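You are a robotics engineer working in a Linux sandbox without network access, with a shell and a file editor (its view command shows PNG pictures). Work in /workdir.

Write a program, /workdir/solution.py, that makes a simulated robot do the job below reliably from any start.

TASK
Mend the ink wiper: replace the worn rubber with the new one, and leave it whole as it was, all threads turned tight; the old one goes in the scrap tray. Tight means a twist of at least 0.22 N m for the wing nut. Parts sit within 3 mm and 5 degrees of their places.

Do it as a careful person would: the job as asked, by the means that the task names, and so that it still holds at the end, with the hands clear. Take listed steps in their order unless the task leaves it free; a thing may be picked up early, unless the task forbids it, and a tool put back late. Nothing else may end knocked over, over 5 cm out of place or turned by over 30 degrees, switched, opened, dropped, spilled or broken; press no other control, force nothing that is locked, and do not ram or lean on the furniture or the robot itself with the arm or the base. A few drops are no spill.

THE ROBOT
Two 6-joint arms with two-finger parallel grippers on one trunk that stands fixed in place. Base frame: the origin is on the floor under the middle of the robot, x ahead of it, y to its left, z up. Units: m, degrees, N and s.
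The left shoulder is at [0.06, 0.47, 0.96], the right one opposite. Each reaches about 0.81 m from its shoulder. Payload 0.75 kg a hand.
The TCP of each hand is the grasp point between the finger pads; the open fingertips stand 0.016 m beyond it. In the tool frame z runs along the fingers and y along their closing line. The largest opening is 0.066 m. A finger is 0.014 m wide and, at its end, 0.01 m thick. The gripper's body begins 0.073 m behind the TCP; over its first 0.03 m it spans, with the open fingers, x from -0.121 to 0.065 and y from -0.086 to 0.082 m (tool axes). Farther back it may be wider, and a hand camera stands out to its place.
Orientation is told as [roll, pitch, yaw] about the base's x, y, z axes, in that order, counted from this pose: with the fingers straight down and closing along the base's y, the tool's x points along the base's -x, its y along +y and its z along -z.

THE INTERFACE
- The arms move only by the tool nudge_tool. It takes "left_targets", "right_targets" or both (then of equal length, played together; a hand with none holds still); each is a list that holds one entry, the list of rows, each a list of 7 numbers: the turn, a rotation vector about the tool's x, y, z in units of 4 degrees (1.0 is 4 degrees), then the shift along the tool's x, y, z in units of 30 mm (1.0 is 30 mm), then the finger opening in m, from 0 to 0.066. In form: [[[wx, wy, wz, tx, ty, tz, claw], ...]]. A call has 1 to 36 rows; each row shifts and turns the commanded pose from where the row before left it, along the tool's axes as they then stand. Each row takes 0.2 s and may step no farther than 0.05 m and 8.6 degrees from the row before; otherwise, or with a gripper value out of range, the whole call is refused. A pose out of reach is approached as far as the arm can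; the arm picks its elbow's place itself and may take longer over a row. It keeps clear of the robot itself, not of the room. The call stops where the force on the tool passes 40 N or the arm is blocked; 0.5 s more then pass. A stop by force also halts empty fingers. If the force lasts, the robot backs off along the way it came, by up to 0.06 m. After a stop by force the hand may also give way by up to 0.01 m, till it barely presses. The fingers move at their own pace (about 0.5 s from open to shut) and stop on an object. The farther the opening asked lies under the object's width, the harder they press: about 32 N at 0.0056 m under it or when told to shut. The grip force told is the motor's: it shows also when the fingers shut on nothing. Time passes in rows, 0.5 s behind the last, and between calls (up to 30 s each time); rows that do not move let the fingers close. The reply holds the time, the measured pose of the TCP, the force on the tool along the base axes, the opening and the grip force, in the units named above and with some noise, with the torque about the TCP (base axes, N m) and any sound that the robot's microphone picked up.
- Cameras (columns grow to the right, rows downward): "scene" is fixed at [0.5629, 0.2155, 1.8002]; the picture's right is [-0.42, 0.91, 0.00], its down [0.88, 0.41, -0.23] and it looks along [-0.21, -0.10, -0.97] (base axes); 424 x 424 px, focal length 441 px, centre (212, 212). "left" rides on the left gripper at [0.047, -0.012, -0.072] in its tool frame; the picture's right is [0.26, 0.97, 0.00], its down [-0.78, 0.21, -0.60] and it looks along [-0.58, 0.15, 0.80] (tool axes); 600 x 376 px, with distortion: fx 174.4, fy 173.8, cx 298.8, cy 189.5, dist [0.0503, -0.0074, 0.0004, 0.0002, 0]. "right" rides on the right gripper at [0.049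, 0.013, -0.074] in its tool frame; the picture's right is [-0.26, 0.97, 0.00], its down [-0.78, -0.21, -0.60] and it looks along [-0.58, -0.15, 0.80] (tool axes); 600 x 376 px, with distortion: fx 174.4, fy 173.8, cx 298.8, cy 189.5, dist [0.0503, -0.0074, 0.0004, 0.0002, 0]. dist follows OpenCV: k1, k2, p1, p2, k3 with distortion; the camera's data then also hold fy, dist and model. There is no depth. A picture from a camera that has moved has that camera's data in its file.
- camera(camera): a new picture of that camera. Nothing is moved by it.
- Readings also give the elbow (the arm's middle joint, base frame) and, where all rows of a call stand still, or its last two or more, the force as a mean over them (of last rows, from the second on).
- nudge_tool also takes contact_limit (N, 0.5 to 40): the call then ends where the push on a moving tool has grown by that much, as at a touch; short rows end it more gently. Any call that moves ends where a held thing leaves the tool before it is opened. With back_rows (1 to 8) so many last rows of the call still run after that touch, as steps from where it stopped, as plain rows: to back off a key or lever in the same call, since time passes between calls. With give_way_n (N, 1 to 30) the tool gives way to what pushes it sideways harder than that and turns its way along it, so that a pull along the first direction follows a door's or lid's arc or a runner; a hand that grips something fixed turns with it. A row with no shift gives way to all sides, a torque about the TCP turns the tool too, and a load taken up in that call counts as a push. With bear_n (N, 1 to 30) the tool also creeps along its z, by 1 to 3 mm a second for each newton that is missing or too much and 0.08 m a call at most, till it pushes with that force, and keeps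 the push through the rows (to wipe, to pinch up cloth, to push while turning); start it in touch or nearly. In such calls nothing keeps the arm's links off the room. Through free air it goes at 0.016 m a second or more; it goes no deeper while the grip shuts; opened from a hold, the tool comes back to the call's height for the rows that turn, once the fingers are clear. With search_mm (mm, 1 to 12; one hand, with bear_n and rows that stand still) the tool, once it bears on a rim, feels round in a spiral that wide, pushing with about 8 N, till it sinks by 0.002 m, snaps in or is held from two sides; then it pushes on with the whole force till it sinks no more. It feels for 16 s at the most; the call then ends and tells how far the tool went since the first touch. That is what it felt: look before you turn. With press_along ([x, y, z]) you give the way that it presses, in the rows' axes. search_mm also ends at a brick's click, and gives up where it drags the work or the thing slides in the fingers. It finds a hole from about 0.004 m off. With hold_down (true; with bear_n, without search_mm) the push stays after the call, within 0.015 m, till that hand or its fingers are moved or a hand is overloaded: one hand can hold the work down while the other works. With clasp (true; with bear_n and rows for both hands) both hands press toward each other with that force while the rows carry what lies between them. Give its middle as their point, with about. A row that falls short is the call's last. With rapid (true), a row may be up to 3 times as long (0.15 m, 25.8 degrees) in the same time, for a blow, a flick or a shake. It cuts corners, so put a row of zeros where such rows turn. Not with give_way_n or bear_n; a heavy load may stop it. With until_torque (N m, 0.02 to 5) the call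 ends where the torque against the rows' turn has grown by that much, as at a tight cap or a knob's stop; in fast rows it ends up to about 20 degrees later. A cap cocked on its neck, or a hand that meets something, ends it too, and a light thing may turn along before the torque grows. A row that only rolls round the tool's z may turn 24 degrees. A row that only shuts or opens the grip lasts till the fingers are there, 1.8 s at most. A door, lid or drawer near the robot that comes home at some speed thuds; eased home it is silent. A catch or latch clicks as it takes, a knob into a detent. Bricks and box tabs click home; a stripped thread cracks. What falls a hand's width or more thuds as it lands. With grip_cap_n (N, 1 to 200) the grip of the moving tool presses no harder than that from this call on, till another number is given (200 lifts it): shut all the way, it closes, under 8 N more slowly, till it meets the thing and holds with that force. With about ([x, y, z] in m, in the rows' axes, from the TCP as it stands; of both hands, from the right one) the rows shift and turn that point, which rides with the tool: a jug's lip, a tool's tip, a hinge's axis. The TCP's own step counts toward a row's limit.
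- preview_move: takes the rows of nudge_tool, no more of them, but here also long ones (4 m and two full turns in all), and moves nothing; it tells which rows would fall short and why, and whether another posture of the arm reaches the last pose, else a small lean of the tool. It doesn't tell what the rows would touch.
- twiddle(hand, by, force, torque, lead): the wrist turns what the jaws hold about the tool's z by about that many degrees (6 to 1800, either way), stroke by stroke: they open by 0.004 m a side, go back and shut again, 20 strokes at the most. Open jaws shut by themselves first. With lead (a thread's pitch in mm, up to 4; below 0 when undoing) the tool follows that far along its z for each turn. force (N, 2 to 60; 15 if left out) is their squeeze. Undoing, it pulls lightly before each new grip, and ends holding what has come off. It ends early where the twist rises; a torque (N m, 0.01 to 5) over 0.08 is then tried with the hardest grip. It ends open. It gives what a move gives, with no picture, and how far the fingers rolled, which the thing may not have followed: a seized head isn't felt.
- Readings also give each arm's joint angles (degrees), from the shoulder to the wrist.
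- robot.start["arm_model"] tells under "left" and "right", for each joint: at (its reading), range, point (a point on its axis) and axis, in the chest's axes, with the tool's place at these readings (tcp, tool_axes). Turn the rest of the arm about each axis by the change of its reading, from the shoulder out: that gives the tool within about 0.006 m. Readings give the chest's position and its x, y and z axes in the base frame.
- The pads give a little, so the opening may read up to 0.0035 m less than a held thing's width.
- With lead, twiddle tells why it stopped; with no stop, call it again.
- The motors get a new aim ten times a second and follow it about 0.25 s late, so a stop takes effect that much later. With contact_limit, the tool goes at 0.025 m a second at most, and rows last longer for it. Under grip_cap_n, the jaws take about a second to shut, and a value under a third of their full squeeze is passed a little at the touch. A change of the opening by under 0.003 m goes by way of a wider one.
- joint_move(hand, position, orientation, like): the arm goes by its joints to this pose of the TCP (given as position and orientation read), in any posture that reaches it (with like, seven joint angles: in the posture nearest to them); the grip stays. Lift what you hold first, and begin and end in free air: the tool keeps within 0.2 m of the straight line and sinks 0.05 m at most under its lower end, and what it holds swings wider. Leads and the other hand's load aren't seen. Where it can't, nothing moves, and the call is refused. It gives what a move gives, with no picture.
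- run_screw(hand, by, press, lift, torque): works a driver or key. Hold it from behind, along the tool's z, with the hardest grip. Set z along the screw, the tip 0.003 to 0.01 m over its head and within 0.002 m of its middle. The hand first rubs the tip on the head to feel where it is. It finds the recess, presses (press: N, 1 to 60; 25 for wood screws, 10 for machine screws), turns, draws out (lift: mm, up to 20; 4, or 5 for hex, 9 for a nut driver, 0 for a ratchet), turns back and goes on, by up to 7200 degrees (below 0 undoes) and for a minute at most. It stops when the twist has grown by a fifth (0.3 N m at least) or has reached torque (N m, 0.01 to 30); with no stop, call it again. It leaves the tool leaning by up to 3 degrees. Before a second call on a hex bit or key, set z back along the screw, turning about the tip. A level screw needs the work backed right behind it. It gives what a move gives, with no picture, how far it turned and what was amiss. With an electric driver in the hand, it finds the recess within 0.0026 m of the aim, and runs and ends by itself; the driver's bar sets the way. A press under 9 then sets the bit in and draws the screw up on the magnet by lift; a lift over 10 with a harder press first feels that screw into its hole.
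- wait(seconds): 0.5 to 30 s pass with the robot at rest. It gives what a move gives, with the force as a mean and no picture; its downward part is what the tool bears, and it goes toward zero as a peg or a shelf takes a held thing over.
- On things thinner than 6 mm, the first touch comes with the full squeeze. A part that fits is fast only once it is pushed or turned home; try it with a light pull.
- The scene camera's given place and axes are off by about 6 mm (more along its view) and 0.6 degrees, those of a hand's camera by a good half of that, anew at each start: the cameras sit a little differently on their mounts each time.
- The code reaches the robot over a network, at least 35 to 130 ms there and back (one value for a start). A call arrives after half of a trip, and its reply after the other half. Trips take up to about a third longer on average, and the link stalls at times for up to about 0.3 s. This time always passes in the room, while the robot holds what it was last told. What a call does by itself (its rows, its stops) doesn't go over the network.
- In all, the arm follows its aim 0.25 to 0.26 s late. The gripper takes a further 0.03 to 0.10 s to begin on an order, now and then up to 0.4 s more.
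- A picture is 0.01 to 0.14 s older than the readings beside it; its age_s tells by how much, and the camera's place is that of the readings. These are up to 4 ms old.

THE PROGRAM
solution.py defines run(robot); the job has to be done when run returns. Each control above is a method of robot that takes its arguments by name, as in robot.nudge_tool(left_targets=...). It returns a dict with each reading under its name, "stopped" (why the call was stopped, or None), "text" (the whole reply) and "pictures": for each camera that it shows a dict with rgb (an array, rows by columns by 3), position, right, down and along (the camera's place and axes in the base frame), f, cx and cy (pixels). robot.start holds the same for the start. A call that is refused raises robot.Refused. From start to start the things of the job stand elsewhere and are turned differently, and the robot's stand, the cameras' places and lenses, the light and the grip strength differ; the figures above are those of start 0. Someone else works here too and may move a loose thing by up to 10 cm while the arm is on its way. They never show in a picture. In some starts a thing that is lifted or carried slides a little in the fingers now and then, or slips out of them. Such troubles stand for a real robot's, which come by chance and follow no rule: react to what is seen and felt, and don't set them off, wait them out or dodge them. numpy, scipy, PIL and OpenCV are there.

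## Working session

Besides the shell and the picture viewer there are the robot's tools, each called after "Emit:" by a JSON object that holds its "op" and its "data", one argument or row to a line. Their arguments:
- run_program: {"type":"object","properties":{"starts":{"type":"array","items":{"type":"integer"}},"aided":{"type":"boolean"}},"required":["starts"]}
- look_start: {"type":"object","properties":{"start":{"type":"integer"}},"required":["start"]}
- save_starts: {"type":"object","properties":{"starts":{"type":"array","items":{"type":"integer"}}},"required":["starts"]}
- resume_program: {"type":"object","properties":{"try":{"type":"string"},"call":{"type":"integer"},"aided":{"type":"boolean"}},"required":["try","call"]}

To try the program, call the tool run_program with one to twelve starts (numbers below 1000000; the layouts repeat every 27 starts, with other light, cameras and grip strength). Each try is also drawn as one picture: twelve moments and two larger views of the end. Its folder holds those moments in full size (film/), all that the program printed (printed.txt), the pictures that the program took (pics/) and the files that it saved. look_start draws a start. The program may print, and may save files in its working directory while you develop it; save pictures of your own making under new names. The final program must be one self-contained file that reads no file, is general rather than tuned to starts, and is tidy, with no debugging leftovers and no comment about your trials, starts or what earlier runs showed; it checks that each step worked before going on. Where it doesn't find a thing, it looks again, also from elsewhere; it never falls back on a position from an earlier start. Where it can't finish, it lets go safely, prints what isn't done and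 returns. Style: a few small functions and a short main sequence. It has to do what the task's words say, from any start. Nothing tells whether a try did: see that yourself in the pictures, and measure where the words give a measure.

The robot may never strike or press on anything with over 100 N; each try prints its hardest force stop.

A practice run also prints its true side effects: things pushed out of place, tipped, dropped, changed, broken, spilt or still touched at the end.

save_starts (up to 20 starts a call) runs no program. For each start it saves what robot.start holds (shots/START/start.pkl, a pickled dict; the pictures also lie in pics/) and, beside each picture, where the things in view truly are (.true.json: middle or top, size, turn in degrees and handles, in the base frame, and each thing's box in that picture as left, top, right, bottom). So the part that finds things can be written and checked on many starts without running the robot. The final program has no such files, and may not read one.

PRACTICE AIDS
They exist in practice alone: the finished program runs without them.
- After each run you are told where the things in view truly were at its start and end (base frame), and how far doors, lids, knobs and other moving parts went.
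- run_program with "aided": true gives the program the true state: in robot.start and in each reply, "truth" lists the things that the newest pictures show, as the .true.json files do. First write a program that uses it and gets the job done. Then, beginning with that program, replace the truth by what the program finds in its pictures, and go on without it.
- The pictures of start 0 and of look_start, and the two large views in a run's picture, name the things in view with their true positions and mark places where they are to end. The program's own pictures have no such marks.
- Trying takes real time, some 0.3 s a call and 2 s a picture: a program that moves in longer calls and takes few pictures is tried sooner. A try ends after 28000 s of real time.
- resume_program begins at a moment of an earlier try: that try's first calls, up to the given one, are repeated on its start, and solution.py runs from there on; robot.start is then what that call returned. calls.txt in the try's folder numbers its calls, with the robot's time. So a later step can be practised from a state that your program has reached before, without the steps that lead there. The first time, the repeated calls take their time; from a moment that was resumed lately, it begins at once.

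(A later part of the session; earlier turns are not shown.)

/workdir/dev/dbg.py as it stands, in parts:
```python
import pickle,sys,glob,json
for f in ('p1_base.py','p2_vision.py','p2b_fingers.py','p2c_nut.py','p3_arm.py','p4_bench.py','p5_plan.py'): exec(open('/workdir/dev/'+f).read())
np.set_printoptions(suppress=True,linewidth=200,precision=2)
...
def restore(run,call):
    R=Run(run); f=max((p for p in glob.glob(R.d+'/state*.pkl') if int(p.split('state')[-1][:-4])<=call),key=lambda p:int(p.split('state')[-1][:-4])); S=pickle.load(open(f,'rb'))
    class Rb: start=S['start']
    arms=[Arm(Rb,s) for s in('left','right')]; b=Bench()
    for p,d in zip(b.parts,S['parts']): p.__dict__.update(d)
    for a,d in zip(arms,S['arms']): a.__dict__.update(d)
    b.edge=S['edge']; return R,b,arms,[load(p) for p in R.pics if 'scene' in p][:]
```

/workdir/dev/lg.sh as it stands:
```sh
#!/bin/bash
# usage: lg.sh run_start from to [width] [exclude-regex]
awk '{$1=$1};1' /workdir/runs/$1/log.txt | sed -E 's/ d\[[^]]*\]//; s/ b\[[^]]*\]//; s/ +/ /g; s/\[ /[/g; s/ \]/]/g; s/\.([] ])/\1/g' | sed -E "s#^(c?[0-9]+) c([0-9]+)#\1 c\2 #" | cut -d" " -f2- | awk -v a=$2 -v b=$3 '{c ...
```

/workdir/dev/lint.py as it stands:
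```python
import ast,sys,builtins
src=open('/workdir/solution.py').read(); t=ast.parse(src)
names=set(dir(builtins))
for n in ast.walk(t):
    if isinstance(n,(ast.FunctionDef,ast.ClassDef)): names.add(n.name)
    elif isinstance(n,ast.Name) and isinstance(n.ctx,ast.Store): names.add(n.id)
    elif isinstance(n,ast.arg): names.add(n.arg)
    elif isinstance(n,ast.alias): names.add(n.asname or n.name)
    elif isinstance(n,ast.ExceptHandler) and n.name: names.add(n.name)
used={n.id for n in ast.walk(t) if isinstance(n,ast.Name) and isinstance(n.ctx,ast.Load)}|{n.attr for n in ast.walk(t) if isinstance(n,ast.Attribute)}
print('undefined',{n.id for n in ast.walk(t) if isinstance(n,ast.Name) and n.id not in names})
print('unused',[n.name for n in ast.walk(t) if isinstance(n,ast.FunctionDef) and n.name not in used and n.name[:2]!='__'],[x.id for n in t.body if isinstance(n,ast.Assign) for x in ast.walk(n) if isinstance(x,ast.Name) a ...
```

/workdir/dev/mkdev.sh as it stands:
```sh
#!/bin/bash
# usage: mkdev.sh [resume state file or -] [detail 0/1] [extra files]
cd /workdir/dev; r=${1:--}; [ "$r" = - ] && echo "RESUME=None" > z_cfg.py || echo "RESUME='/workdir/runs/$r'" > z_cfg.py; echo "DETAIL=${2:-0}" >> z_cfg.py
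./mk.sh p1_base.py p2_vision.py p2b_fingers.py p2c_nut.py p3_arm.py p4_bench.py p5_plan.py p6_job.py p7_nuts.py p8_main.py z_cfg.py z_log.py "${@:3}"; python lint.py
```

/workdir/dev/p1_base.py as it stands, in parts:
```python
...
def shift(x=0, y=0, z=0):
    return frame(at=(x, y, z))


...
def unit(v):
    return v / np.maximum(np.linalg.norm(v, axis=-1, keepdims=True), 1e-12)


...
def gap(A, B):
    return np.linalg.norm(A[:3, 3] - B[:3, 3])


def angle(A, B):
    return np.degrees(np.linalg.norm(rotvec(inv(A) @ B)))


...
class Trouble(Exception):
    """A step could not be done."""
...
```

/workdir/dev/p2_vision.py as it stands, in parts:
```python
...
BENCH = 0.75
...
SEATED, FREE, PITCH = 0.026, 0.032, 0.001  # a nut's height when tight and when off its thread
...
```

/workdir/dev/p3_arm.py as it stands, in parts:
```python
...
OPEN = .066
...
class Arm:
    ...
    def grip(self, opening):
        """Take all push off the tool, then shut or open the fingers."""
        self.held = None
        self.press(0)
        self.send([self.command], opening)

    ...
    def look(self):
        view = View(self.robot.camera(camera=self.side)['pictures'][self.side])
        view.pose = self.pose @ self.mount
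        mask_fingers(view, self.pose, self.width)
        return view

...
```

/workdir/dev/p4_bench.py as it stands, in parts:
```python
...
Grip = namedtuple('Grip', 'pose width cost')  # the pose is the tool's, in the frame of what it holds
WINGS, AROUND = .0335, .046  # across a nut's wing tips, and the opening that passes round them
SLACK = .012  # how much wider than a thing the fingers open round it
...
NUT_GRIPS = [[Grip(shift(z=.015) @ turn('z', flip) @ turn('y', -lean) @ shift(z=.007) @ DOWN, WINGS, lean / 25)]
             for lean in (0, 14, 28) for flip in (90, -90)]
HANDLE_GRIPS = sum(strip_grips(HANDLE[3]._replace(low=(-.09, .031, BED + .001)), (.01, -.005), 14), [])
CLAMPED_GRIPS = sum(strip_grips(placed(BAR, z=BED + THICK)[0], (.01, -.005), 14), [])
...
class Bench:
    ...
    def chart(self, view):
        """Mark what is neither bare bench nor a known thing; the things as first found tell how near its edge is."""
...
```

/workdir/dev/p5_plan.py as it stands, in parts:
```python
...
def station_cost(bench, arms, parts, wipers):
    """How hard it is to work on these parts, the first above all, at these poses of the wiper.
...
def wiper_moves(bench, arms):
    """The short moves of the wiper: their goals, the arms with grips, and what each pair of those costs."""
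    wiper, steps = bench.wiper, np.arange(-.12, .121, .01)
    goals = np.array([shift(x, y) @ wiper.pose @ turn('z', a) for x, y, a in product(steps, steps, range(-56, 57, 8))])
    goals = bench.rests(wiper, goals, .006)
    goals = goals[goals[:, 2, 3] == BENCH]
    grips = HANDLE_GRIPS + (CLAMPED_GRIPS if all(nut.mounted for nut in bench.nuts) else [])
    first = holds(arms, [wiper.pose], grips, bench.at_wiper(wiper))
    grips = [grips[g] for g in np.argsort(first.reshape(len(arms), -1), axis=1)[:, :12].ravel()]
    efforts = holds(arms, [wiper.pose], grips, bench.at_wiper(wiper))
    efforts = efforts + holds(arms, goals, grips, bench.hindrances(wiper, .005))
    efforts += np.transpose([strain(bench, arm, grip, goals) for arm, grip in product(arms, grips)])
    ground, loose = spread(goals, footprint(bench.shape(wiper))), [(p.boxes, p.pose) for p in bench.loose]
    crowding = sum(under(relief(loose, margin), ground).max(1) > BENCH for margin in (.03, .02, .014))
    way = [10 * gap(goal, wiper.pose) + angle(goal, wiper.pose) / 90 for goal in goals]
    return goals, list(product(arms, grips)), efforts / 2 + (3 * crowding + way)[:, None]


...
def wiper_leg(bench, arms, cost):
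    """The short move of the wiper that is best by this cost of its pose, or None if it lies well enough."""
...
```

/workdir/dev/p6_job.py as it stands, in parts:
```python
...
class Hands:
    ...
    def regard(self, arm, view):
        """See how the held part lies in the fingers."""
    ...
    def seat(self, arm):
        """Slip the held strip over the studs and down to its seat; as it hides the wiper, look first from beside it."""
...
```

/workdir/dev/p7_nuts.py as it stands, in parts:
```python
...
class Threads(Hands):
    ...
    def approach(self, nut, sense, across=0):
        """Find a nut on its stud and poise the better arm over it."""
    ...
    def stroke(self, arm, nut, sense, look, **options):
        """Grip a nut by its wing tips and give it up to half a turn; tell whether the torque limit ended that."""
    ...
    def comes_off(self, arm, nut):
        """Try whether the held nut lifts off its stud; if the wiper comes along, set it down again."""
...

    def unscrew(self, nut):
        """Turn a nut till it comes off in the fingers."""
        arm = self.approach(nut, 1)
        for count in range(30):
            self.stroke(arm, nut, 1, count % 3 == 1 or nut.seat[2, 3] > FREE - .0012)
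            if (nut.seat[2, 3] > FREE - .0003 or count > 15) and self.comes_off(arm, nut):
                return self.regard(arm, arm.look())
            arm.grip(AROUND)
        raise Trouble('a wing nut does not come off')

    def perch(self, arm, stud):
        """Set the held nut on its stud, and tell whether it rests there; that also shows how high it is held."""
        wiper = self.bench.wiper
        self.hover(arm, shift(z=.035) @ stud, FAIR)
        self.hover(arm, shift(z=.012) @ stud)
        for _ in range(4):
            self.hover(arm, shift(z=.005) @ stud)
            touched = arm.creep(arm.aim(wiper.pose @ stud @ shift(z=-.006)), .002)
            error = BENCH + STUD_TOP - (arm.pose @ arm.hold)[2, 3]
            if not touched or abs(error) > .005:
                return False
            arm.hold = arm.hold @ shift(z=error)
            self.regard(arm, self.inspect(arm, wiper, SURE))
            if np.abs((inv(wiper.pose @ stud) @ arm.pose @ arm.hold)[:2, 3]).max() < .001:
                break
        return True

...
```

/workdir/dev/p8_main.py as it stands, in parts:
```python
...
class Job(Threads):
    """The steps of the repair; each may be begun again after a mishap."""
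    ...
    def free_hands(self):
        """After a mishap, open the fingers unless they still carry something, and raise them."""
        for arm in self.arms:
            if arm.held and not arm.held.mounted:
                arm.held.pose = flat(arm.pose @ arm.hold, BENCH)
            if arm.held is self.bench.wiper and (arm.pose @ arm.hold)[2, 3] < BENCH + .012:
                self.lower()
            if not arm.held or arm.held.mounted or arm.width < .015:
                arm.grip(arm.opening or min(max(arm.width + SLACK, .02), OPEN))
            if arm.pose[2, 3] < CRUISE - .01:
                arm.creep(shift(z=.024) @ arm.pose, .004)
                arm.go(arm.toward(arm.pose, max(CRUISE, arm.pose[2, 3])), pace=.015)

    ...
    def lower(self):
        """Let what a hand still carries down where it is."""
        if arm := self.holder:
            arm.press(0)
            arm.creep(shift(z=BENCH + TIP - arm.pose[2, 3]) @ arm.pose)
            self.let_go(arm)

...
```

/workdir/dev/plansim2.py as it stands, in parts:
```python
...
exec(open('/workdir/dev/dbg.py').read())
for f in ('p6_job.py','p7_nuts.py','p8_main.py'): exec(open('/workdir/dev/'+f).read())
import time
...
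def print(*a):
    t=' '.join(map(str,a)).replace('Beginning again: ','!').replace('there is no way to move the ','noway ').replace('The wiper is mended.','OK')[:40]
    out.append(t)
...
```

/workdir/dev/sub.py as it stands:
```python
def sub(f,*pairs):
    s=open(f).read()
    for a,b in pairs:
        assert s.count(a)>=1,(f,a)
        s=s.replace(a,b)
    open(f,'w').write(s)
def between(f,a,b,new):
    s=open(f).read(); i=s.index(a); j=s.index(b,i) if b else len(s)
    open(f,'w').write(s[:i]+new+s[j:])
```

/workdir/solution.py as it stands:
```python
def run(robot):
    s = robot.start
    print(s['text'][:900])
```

```bash
cd /workdir/dev; python - <<'P'
from sub import *
between('p7_nuts.py','    def unscrew(self, nut):','    def perch(','''    def unscrew(self, nut):
        """Turn a nut till it comes off in the fingers; as a free nut would fall, try it as soon as it may be free."""
        arm = self.approach(nut, 1)
        highest = nut.seat[2, 3]
        for count in range(30):
            self.stroke(arm, nut, 1, count % 3 == 1 or highest > FREE - .0012)
            highest = max(highest + PITCH / 2, nut.seat[2, 3])
            if highest > FREE - .0003 and self.comes_off(arm, nut):
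                return self.regard(arm, arm.look())
            arm.grip(AROUND)
        raise Trouble('a wing nut does not come off')

''')
sub('p8_main.py',("""            if arm.held is self.bench.wiper and (arm.pose @ arm.hold)[2, 3] < BENCH + .012:
                self.lower()
            if not arm.held or arm.held.mounted or arm.width < .015:
                arm.grip(arm.opening or min(max(arm.width + SLACK, .02), OPEN))
""","""            if not arm.held or arm.held.mounted or arm.width < .015:
                arm.grip(arm.opening or min(max(arm.width + SLACK, .02), OPEN))
            elif arm.held is self.bench.wiper and (arm.pose @ arm.hold)[2, 3] < BENCH + .012:
                self.lower()
"""))
sub('p5_plan.py',("""    grips = HANDLE_GRIPS + (CLAMPED_GRIPS if all(nut.mounted for nut in bench.nuts) else [])
""","""    grips = HANDLE_GRIPS + (CLAMPED_GRIPS if all(nut.mounted for nut in bench.nuts) else [])
    grips += [Grip(nut.seat @ grip.pose, WINGS, 20 + grip.cost)  # a last resort, for a wiper that lies far out
              for nut in bench.nuts if nut.mounted and nut.seat[2, 3] < FREE - .003 for grip, in NUT_GRIPS]
"""))
P
cat > an99.py <<'P'
exec(open('/workdir/dev/dbg.py').read())
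for run in sys.argv[1:]:
    R,b,arms,sc=restore(run,27); b.chart(sc[2]); home=b.wiper.pose
    out=unit((home[:3,3]-arms[0].shoulder)*(1,1,0)); parts=[*b.nuts,b.bar,b.worn,b.new,b.bar,*b.nuts]
    print(run,end=': ')
    for d in (0,5,10,20,30,40,50,60):
        b.wiper.pose=shift(*out*d/1000)@home
        l=wiper_leg(b,arms,lambda p: station_cost(b,arms,parts,p))
        print(d,'-' if not l else f'{l.arm.side[0]}{l.grip.cost:.1f}({gap(l.goal,b.wiper.pose)*1000:.0f},{angle(l.goal,b.wiper.pose):.0f})',end='  ',flush=True)
    print()
P
python an99.py 039_start306 039_start387 039_start414 039_start275 039_start383 039_start385
```

```text
039_start306: 0 l3.8(85,40)  5 l3.8(85,40)  10 l3.8(78,32)  20 r1.1(86,40)  30 l21.1(89,40)  40 l21.1(95,40)  50 l21.1(92,40)  60 l21.1(102,40)  
039_start387: 0 l3.8(85,40)  5 l3.8(78,40)  10 l3.4(86,40)  20 r1.1(81,40)  30 l21.1(85,40)  40 l21.1(95,40)  50 l21.1(102,40)  60 l21.1(100,40)  
039_start414: 0 l3.8(85,40)  5 l3.8(85,40)  10 l3.4(86,40)  20 r1.1(81,40)  30 l21.1(89,40)  40 l21.1(95,40)  50 l21.1(102,40)  60 l21.1(102,40)  
039_start275: 0 -  5 -  10 -  20 -  30 l1.1(63,16)  40 l1.1(58,8)  50 l1.1(72,8)  60 l1.1(86,8)  
039_start383: 0 l0.4(85,24)  5 l0.4(95,24)  10 l0.4(92,24)  20 l0.8(73,0)  30 l1.1(100,24)  40 l1.1(110,24)  50 l1.1(110,24)  60 l1.1(122,24)  
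039_start385: 0 l0.4(32,8)  5 l0.4(63,0)  10 l0.4(45,8)  20 l0.8(76,0)  30 l1.1(67,16)  40 l1.1(72,8)  50 l1.1(86,8)  60 l20.6(117,0)  
```

```bash
cd /workdir/dev; python an99.py 043_start1008 037_start360 036_start333 036_start279; cat > z_force.py <<'P'
_wm=wiper_moves
def wiper_moves(bench,arms):
    g,o,c=_wm(bench,arms)
    return g,o,c
HANDLE_GRIPS_ALL=HANDLE_GRIPS
_holds=holds
def holds(arms,poses,grips,heights):
    t=_holds(arms,poses,grips,heights)
    if FORCE[0] and any(g.cost>=20 for g in grips):
        t=t+np.array([np.inf if g.cost<21 else -10 for _ in arms for g in grips])
    return t
FORCE=[True]
_un=Job.unscrew
def unscrew(self,nut):
    self.approach(nut,1); raise KeyboardInterrupt
Job.unscrew=unscrew
P
./mkdev.sh - 1 z_force.py
```

```text
043_start1008: 0 l3.8(85,40)  5 l3.8(85,40)  10 l3.4(86,40)  20 r1.1(86,40)  30 l21.1(89,40)  40 l21.1(95,40)  50 l21.1(102,40)  60 l21.1(102,40)  
037_start360: 0 l3.8(78,40)  5 l3.8(78,40)  10 r1.1(86,40)  20 r1.1(81,40)  30 l21.1(85,40)  40 l21.1(92,40)  50 l21.1(102,40)  60 l21.1(100,40)  
036_start333: 0 l3.8(85,40)  5 l3.8(78,40)  10 l3.8(78,40)  20 r1.1(81,40)  30 l21.1(89,40)  40 l21.1(95,40)  50 l21.1(92,40)  60 l21.1(102,40)  
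036_start279: 0 l3.8(78,40)  5 l3.8(78,40)  10 l3.8(86,40)  20 r4.5(81,40)  30 l21.1(85,40)  40 l21.1(95,40)  50 l21.1(102,40)  60 l21.1(102,40)  
undefined set()
unused [] ['HANDLE_GRIPS_ALL', '_un']
```

Emit:
{"op": "run_program", "data": {
  "starts": [1008,306,387,383],
  "aided": true
}}

```text
start 1008: the program ran to its end; ended at 118 s after 91 calls; force stops 0; side effects: none; picture: runs/045_start1008/film.png
truly, at the start (base frame, m): wiper handle middle [0.522, 0.055, 0.767], turned -130.0 degrees; new rubber middle [0.591, 0.28, 0.768], turned 166.0 degrees; clamp bar middle [0.503, 0.07, 0.772], turned -130.0 degrees; wing nut middle [0.539, 0.112, 0.785], turned -130.0 degrees; wing nut middle [0.468, 0.028, 0.785], turned -130.0 degrees; worn rubber middle [0.495, 0.077, 0.764], turned -130.0 degrees; tray top [0.578, -0.169, 0.754], turned -104.0 degrees; spares board middle [0.551, 0.331, 0.759], turned -87.0 degrees; scrap tray middle [0.578, -0.169, 0.765], turned -104.0 degrees
truly, at the end (base frame, m): wiper handle middle [0.462, 0.001, 0.767], turned -92.0 degrees; new rubber middle [0.591, 0.28, 0.768], turned 166.0 degrees; clamp bar middle [0.438, 0.002, 0.772], turned -92.0 degrees; wing nut middle [0.44, 0.057, 0.785], turned -91.0 degrees; wing nut middle [0.436, -0.053, 0.785], turned -92.0 degrees; worn rubber middle [0.427, 0.003, 0.764], turned -92.0 degrees; tray top [0.578, -0.17, 0.754], turned -103.0 degrees; scrap tray middle [0.578, -0.17, 0.765], turned -103.0 degrees; spares board middle [0.551, 0.331, 0.759], turned -87.0 degrees; cardboard sheet middle [0.525, -0.49, 0.752], turned -90.0 degrees; masking tape wad middle [0.582, -0.465, 0.758], turned -115.0 degrees; rubber band middle [0.608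, -0.331, 0.751], turned -90.0 degrees

start 306: the program ran to its end; ended at 103 s after 82 calls; force stops 0; side effects: none; picture: runs/045_start306/film.png
truly, at the start (base frame, m): wiper handle middle [0.522, 0.055, 0.767], turned -130.0 degrees; new rubber middle [0.591, 0.28, 0.768], turned 166.0 degrees; clamp bar middle [0.503, 0.07, 0.772], turned -130.0 degrees; wing nut middle [0.539, 0.113, 0.785], turned -130.0 degrees; wing nut middle [0.468, 0.028, 0.785], turned -130.0 degrees; worn rubber middle [0.495, 0.077, 0.764], turned -130.0 degrees; tray top [0.578, -0.169, 0.754], turned -104.0 degrees; scrap tray middle [0.578, -0.169, 0.765], turned -104.0 degrees; rubber band middle [0.609, -0.331, 0.751], turned -90.0 degrees; spares board middle [0.551, 0.331, 0.759], turned -87.0 degrees
truly, at the end (base frame, m): wiper handle middle [0.459, 0.0, 0.767], turned -93.0 degrees; new rubber middle [0.591, 0.28, 0.768], turned 166.0 degrees; clamp bar middle [0.435, 0.002, 0.772], turned -93.0 degrees; wing nut middle [0.438, 0.057, 0.785], turned -91.0 degrees; wing nut middle [0.433, -0.053, 0.785], turned -93.0 degrees; worn rubber middle [0.424, 0.002, 0.764], turned -93.0 degrees; tray top [0.578, -0.171, 0.754], turned -103.0 degrees; scrap tray middle [0.578, -0.171, 0.765], turned -103.0 degrees; spares board middle [0.551, 0.331, 0.759], turned -87.0 degrees; cardboard sheet middle [0.525, -0.49, 0.752], turned -90.0 degrees; masking tape wad middle [0.582, -0.465, 0.758], turned -115.0 degrees; rubber band middle [0.609, -0.331, 0.751], turned -90.0 degrees

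start 387: the program ran to its end; ended at 115 s after 97 calls; force stops 0; side effects: none; picture: runs/045_start387/film.png
truly, at the start (base frame, m): wiper handle middle [0.522, 0.055, 0.767], turned -130.0 degrees; new rubber middle [0.591, 0.28, 0.768], turned 166.0 degrees; clamp bar middle [0.503, 0.07, 0.772], turned -130.0 degrees; wing nut middle [0.539, 0.112, 0.785], turned -130.0 degrees; wing nut middle [0.468, 0.028, 0.785], turned -130.0 degrees; worn rubber middle [0.495, 0.077, 0.764], turned -130.0 degrees; tray top [0.578, -0.169, 0.754], turned -104.0 degrees; scrap tray middle [0.578, -0.169, 0.765], turned -104.0 degrees; spares board middle [0.551, 0.331, 0.759], turned -87.0 degrees
truly, at the end (base frame, m): wiper handle middle [0.462, 0.002, 0.767], turned -92.0 degrees; new rubber middle [0.591, 0.28, 0.768], turned 166.0 degrees; clamp bar middle [0.439, 0.002, 0.772], turned -92.0 degrees; wing nut middle [0.441, 0.057, 0.785], turned -91.0 degrees; wing nut middle [0.437, -0.053, 0.785], turned -92.0 degrees; worn rubber middle [0.427, 0.003, 0.764], turned -92.0 degrees; tray top [0.578, -0.17, 0.754], turned -104.0 degrees; scrap tray middle [0.578, -0.17, 0.765], turned -104.0 degrees; spares board middle [0.551, 0.331, 0.759], turned -87.0 degrees; cardboard sheet middle [0.525, -0.49, 0.752], turned -90.0 degrees; masking tape wad middle [0.582, -0.465, 0.758], turned -115.0 degrees; rubber band middle [0.608, -0.331, 0.751], turned -90.0 degrees; foam offcut middle [0.785, 0.344, 0.752]

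start 383: the program ran to its end; ended at 102 s after 84 calls; force stops 0; side effects: none; picture: runs/045_start383/film.png
truly, at the start (base frame, m): wiper handle middle [0.568, 0.133, 0.767], turned -88.0 degrees; new rubber middle [0.444, 0.166, 0.754], turned 103.0 degrees; clamp bar middle [0.545, 0.132, 0.772], turned -88.0 degrees; wing nut middle [0.543, 0.187, 0.785], turned -88.0 degrees; wing nut middle [0.547, 0.077, 0.785], turned -88.0 degrees; worn rubber middle [0.533, 0.132, 0.764], turned -88.0 degrees; tray top [0.515, -0.12, 0.754], turned -95.0 degrees; scrap tray middle [0.515, -0.12, 0.765], turned -95.0 degrees; spares board middle [0.487, 0.402, 0.759], turned -93.0 degrees; rubber band middle [0.559, -0.281, 0.751], turned -90.0 degrees; cord offcut middle [0.611, -0.282, 0.752]; foam offcut middle [0.735, 0.394, 0.752]; flowered cloth middle [0.743, 0.461, 0.753]; rubber band middle [0.58, -0.355, 0.754], turned -90.0 degrees; rubber band middle [0.582, -0.351, 0.752], turned -90.0 degrees; rubber band middle [0.588, -0.349, 0.751], turned -90.0 degrees
truly, at the end (base frame, m): wiper handle middle [0.592, 0.196, 0.767], turned -116.0 degrees; new rubber middle [0.444, 0.166, 0.754], turned 103.0 degrees; clamp bar middle [0.571, 0.206, 0.772], turned -116.0 degrees; wing nut middle [0.595, 0.256, 0.785], turned -112.0 degrees; wing nut middle [0.547, 0.157, 0.785], turned -116.0 degrees; worn rubber middle [0.561, 0.211, 0.764], turned -116.0 degrees; tray top [0.515, -0.12, 0.754], turned -95.0 degrees; spares board middle [0.487, 0.402, 0.759], turned -93.0 degrees; foam offcut middle [0.735, 0.394, 0.752]; flowered cloth middle [0.743, 0.461, 0.753]; plastic sleeve middle [0.898, 0.126, 0.84]; sleeve block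 middle [0.899, 0.126, 0.832], turned -88.0 degrees; plastic sleeve middle [0.899, 0.126, 0.84]; sleeve block middle [0.9, 0.125, 0.837], turned -88.0 degrees; cardboard sheet middle [0.475, -0.44, 0.752], turned -90.0 degrees; masking tape wad middle [0.532, -0.415, 0.758], turned -115.0 degrees
```

```bash
cd /workdir/dev; ./lg.sh 045_start1008 26 125 210 | sed -E 's/ lead \[[^]]*\]//; s/,//g' | awk '!/steer/ || NR%3==0' | head -50; for r in 306 387 383; do echo == $r; ./lg.sh 045_start$r 26 300 150 '  (steer|go|press|grip|spin)|locate|examine|size_up' | head -24; done
```

```text
c27  true_up -> [9.2 -10.4 -0.4 -0.2 -2.7 0.9] [11.2 -7 -0.7 0.1 1.5 -4.9] board [551.6 326.5 -86] spares[551 331 759]y-87.0t0 edge 0.447
c27  ===== put_by wing nut0
c27  survey
c28  wiper_leg left g21.1 [84.5 -7.4 0 0 0 40]
c28  examine wiper
c30  locate wiper [0.5 0.3 0.2 0.1 -0.1 0] s0.96 n346 k2
c30  wiper_leg left g21.1 [84.5 -7.5 0 0 0 40]
c30  take wiper left g21.1
c32  locate wiper [-3 0.2 -4.1 0.1 0.7 0.6] s0.91 n268 k2
c34  locate wiper [-0.6 0.2 0.1 0.4 -0 0.1] s0.85 n225 k2
c41   steer [548.6 111.8 61.8] lean [20.5 -16.9] r-9 w46 F [1.3 0.0 1.9] W [522 55 767] -130.0 0
c44   steer [546.7 111.5 52.3] lean [20.6 -17] r-9 w46 F [1.7 -1.1 1.8] W [522 55 767] -130.0 0
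c46  creep 71.8>45.1 of 47.2 [1.6 0.3 -0] tilt0.2
c49   steer [547.4 113 44.9] lean [20.5 -17] r-10 w46 F [-0.8 0.0 -3.9] W [522 55 767] -130.0 0
c51  creep 45.3>48.6 of 47.2 [-0.8 0.7 0.3] tilt0.4
c53   press [547.9 112.3 48.2] lean [20.5 -17] r-10 w46 F [-4.2 2.3 -0.9] W [522 55 767] -130.0 0
c54   grip [548 112.3 48.4] lean [20.5 -17.2] r-10 w32 F [-0.3 0.5 0.5] W [521 55 767] -130.0 0
c54  closed w32.3 [-55 -4 48.4]
c56   steer [547.3 112.9 49.6] lean [20.1 -16.8] r-10 w32 F [-0.9 0.6 -5.3] W [520 56 768] -130.0 1
c58  creep 48.4>58.0 of 58.4 [-0.7 0.5 0.2] tilt0.5
c59  regard [-2.1 -1 -1.9 -4.5 1.1 0.2] s0.89 n181 k4 rel [-2.2 -1.3 7.4 -4.8 1.6 -0] true
c60   go [453.4 60.6 64.6] lean [31.7 -1.3] r80 w32 F [5.3 -6.6 -7.5] W [460 3 776] -93.0 7
c60  lay left
c65   steer [451.5 58.6 60.6] lean [32.4 0.6] r83 w32 F [-2.4 3.0 1.6] W [461 1 774] -92.0 5
c68   steer [449.9 61.6 52.2] lean [32.6 1.8] r85 w32 F [-1.9 4.3 1.6] W [460 3 768] -92.0 1
c70  creep 68.8>49.8 of 34.8 TOUCH [-3 -1.2 -0.1] tilt3.5
c70  release lead 0.12 T -0.02 F [-5.3 8.5 8.8] w 0.0324
c71   press [452.1 60.5 49.8] lean [33.4 1.8] r86 w32 F [-1.6 1.5 3.6] W [462 1 767] -92.0 0
c72   grip [451.8 60.5 49.7] lean [33.3 2] r85 w46 F [-1.9 2.2 -0.3] W [462 1 767] -92.0 0
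c75   steer [451.4 59.2 56] lean [32.8 1.3] r84 w46 F [3.5 -4.9 -3.4] W [462 1 767] -92.0 0
c78  creep 49.7>65.9 of 65.7 [0.3 0.8 0.1] tilt0.8
c79  examine wing nut0
c81  locate wiper [6.1 -6 2.7 -0.5 -0.1 -3.1] s0.96 n322 k2
c81  approach wing nut0 1
c81  examine wing nut0
c83  locate wiper [-0.3 -0.1 0.2 -0.2 0.1 0] s0.96 n326 k2
c85  locate wiper [0.8 -0.6 -0.3 0.4 0.1 0.4] s0.97 n216 k2
c85  size_up -> [26 1.1] fit z 26.5 s0.75 true [-55.2 -0.2 35 1]t0 [54.9 -0.3 35 0]t0
c85  poise left wing nut0 1 0
c87  locate wiper [-0.4 0.8 0.7 0 0.2 0.3] s0.81 n197 k2
c87  size_up -> [26 0.6] fit z 26.2 s0.75 true [-55.2 -0.2 35 1]t0 [54.9 -0.3 35 0]t0
c91  END real 113
== 306
c26  true_up -> [-7.9 -12.7 -0.2 -0.3 -2.8 1.8] [-4 -9.7 0.4 -0 1.6 -3.9] board [539.7 328 -87] spares[551 331 759]y-87.0t0 edge 0.431
c26  ===== put_by wing nut0
c26  survey
c27  wiper_leg left g21.1 [84.4 -8.9 0 0 0 40]
c29  wiper_leg left g21.1 [84.4 -8.8 0 0 0 40]
c29  take wiper left g21.1
c41  creep 74.0>47.4 of 47.2 [-0.1 -0.3 -0.1] tilt0.4
c43  closed w32.7 [-55.2 -5.2 45.8]
c48  creep 45.8>57.0 of 55.8 [0 0 0.3] tilt0.4
c49  regard [-2.4 -0.2 -0.2 -4.8 1.2 0.1] s0.85 n159 k4 rel [-2.8 -2.6 8.8 -5.2 1.8 -0.2] true
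c50  lay left
c60  creep 64.4>47.5 of 32.1 TOUCH [-1.9 -0.5 -0.1] tilt3.3
c60  release lead 0.25 T 0.01 F [-3.1, 4.0, 7.3] w 0.0327
c69  creep 47.5>65.5 of 63.5 [0.9 1.5 0.1] tilt1.4
c72  approach wing nut0 1
c76  poise left wing nut0 1 0
c82  END real 101
== 387
c26  true_up -> [-2.4 -5.5 0.1 -0.3 -2.7 0.7] [-0.2 -1.6 -0.2 -0 1.5 -4.9] board [543.6 335.3 -88] spares[551 331 759]y-87.0t0 edge 0.435
c26  ===== put_by wing nut0
c26  survey
c27  wiper_leg left g21.1 [84.5 -7.4 0 0 0 40]
c29  wiper_leg left g21.1 [84.5 -7.3 0 0 0 40]
c29  take wiper left g21.1
c46  creep 72.1>45.9 of 47.2 [0.2 0.6 -0] tilt0.6
c54  creep 45.6>47.1 of 47.2 [0.9 -0.2 0] tilt1.3
c58  closed w32.6 [-54.6 -4.7 47.5]
c63  creep 47.5>58.0 of 57.5 [0.1 -0.4 0.2] tilt0.4
c64  regard [-1.4 -0.4 -1.6 -4.5 1.2 0.1] s0.83 n159 k4 rel [-1.8 -2.8 8.3 -5.4 1.4 -0] true
c65  lay left
c75  creep 67.5>48.9 of 34.0 TOUCH [-3.1 -1 -0.3] tilt3.5
c75  release lead 0.52 T 0.04 F [-3.2, 4.9, 7.0] w 0.0325
c84  creep 49.0>65.1 of 65.0 [0.3 -0.2 0] tilt1.2
c87  approach wing nut0 1
c91  poise left wing nut0 1 0
c97  END real 112
== 383
c26  true_up -> [-15.2 17.5 0.8 3.1 1.1 2.1] [-13.8 9 1.2 -3.6 -0.4 3] board [460 416 -92] spares[487 402 759]y-93.0t0 edge 0.376
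c26  ===== put_by wing nut0
c26  survey
c27  wiper_leg left g21.1 [-78.9 32.8 0 0 0 -24]
c29  wiper_leg left g21.1 [-78.8 32.9 0 0 0 -24]
c29  take wiper left g21.1
c46  creep 72.7>47.4 of 47.2 [-0 -0 0.2] tilt0.4
c48  closed w32.8 [-54.8 -2.8 47.6]
c55  creep 47.6>58.4 of 57.6 [0.1 -0.1 0.2] tilt0.5
c56  regard [-2.3 -3.3 -2.4 -5.5 1.9 0.2] s0.92 n184 k4 rel [-1.9 -3.1 8.9 -5.6 1.6 0.1] true
c57  lay left
c64  creep 66.5>54.1 of 33.7 TOUCH [-2.4 -2.2 -1.1] tilt0.4
c64  release lead 0.61 T -0.07 F [-3.1, 2.3, 7.0] w 0.0324
c71  creep 54.4>71.9 of 70.4 [0.4 0.2 -0] tilt0.4
c74  approach wing nut0 1
c78  poise left wing nut0 1 0
c84  END real 96
```

```bash
cd /workdir/dev; ls; cat final.sh; wc -l p[0-9]*_*.py
```

```text
a.png
a1.png
a_035_start275.png
a_035_start279.png
an1.py
an10.py
an11.py
an12.py
an13.py
an14.py
an15.py
an16.py
an17.py
an18.py
an19.py
an2.py
an20.py
an21.py
an22.py
an23.py
an24.py
an25.py
an26.py
an27.py
an28.py
an29.py
an3.py
an30.py
an31.py
an32.py
an33.py
an34.py
an35.py
an36.py
an37.py
an38.py
an39.py
an4.py
an40.py
an41.py
an42.py
an43.py
an44.py
an45.py
an46.py
an47.py
an48.py
an49.py
an5.py
an50.py
an51.py
an52.py
an53.py
an54.py
an55.py
an56.py
an57.py
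an58.py
an59.py
an6.py
an60.py
an61.py
an62.py
an63.py
an64.py
an65.py
an66.py
an67.py
an68.py
an69.py
an7.py
an70.py
an71.py
an72.py
an73.py
an74.py
an75.py
an8.py
an80.py
an81.py
an82.py
an9.py
an90.py
an91.py
an92.py
an93.py
an94.py
an95.py
an96.py
an97.py
an98.py
an99.py
b.png
ch.sh
crop.py
dbg.py
e1.py
e10.py
e11.py
e12.py
e13.py
e14.py
e15.py
e16.py
e17.py
e2.py
e28.py
e3.py
e30.py
e31.py
e32.py
e33.py
e4.py
e5.py
e6.py
e7.py
e8.py
e9.py
e_common.py
f0.png
f2.png
f3.png
f5.png
final.sh
fing.pkl
fing.py
fits.pkl
fits0.pkl
ims.pkl
init.pkl
kin.py
lay.pkl
level.pkl
lg.sh
lib0.py
lint.py
m0.png
m1.png
m2.png
mk.sh
mkdev.sh
mkinit.py
mont.py
mounts.pkl
nutdata.pkl
nuts.pkl
o1.txt
o2.txt
old
p1_base.py
p2_vision.py
p2b_fingers.py
p2c_nut.py
p3_arm.py
p4_bench.py
p5_plan.py
p6_job.py
p7_nuts.py
p8_main.py
plansim.py
plansim2.py
s0.txt
s1.txt
s2.txt
scenes.pkl
scn.py
show.py
show2.py
sim0.png
sim1.png
sim2.png
sim3.png
simfail_1_0.png
simfail_1_17.png
simfail_1_2.png
simfail_1_54.png
simfail_2_2.png
simfail_2_23.png
simhook.py
strips.pkl
sub.py
vis0.py
w10.pkl
w10b.pkl
z_cfg.py
z_chaos.py
z_force.py
z_log.py
z_stop.py
z_view.py
#!/bin/bash
cd /workdir/dev; python - <<'P'
names='p1_base p2_vision p2b_fingers p2c_nut p3_arm p4_bench p5_plan p6_job p7_nuts p8_main'.split()
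open('../solution.py','w').write('\n\n\n'.join(open(n+'.py').read().strip('\n') for n in names)+'\n')
P
python -m py_compile ../solution.py; python lint.py; wc -l ../solution.py; awk 'length>125' ../solution.py | wc -l
   92 p1_base.py
  287 p2_vision.py
   57 p2b_fingers.py
   87 p2c_nut.py
  308 p3_arm.py
  262 p4_bench.py
  228 p5_plan.py
  263 p6_job.py
  155 p7_nuts.py
  160 p8_main.py
 1899 total
```

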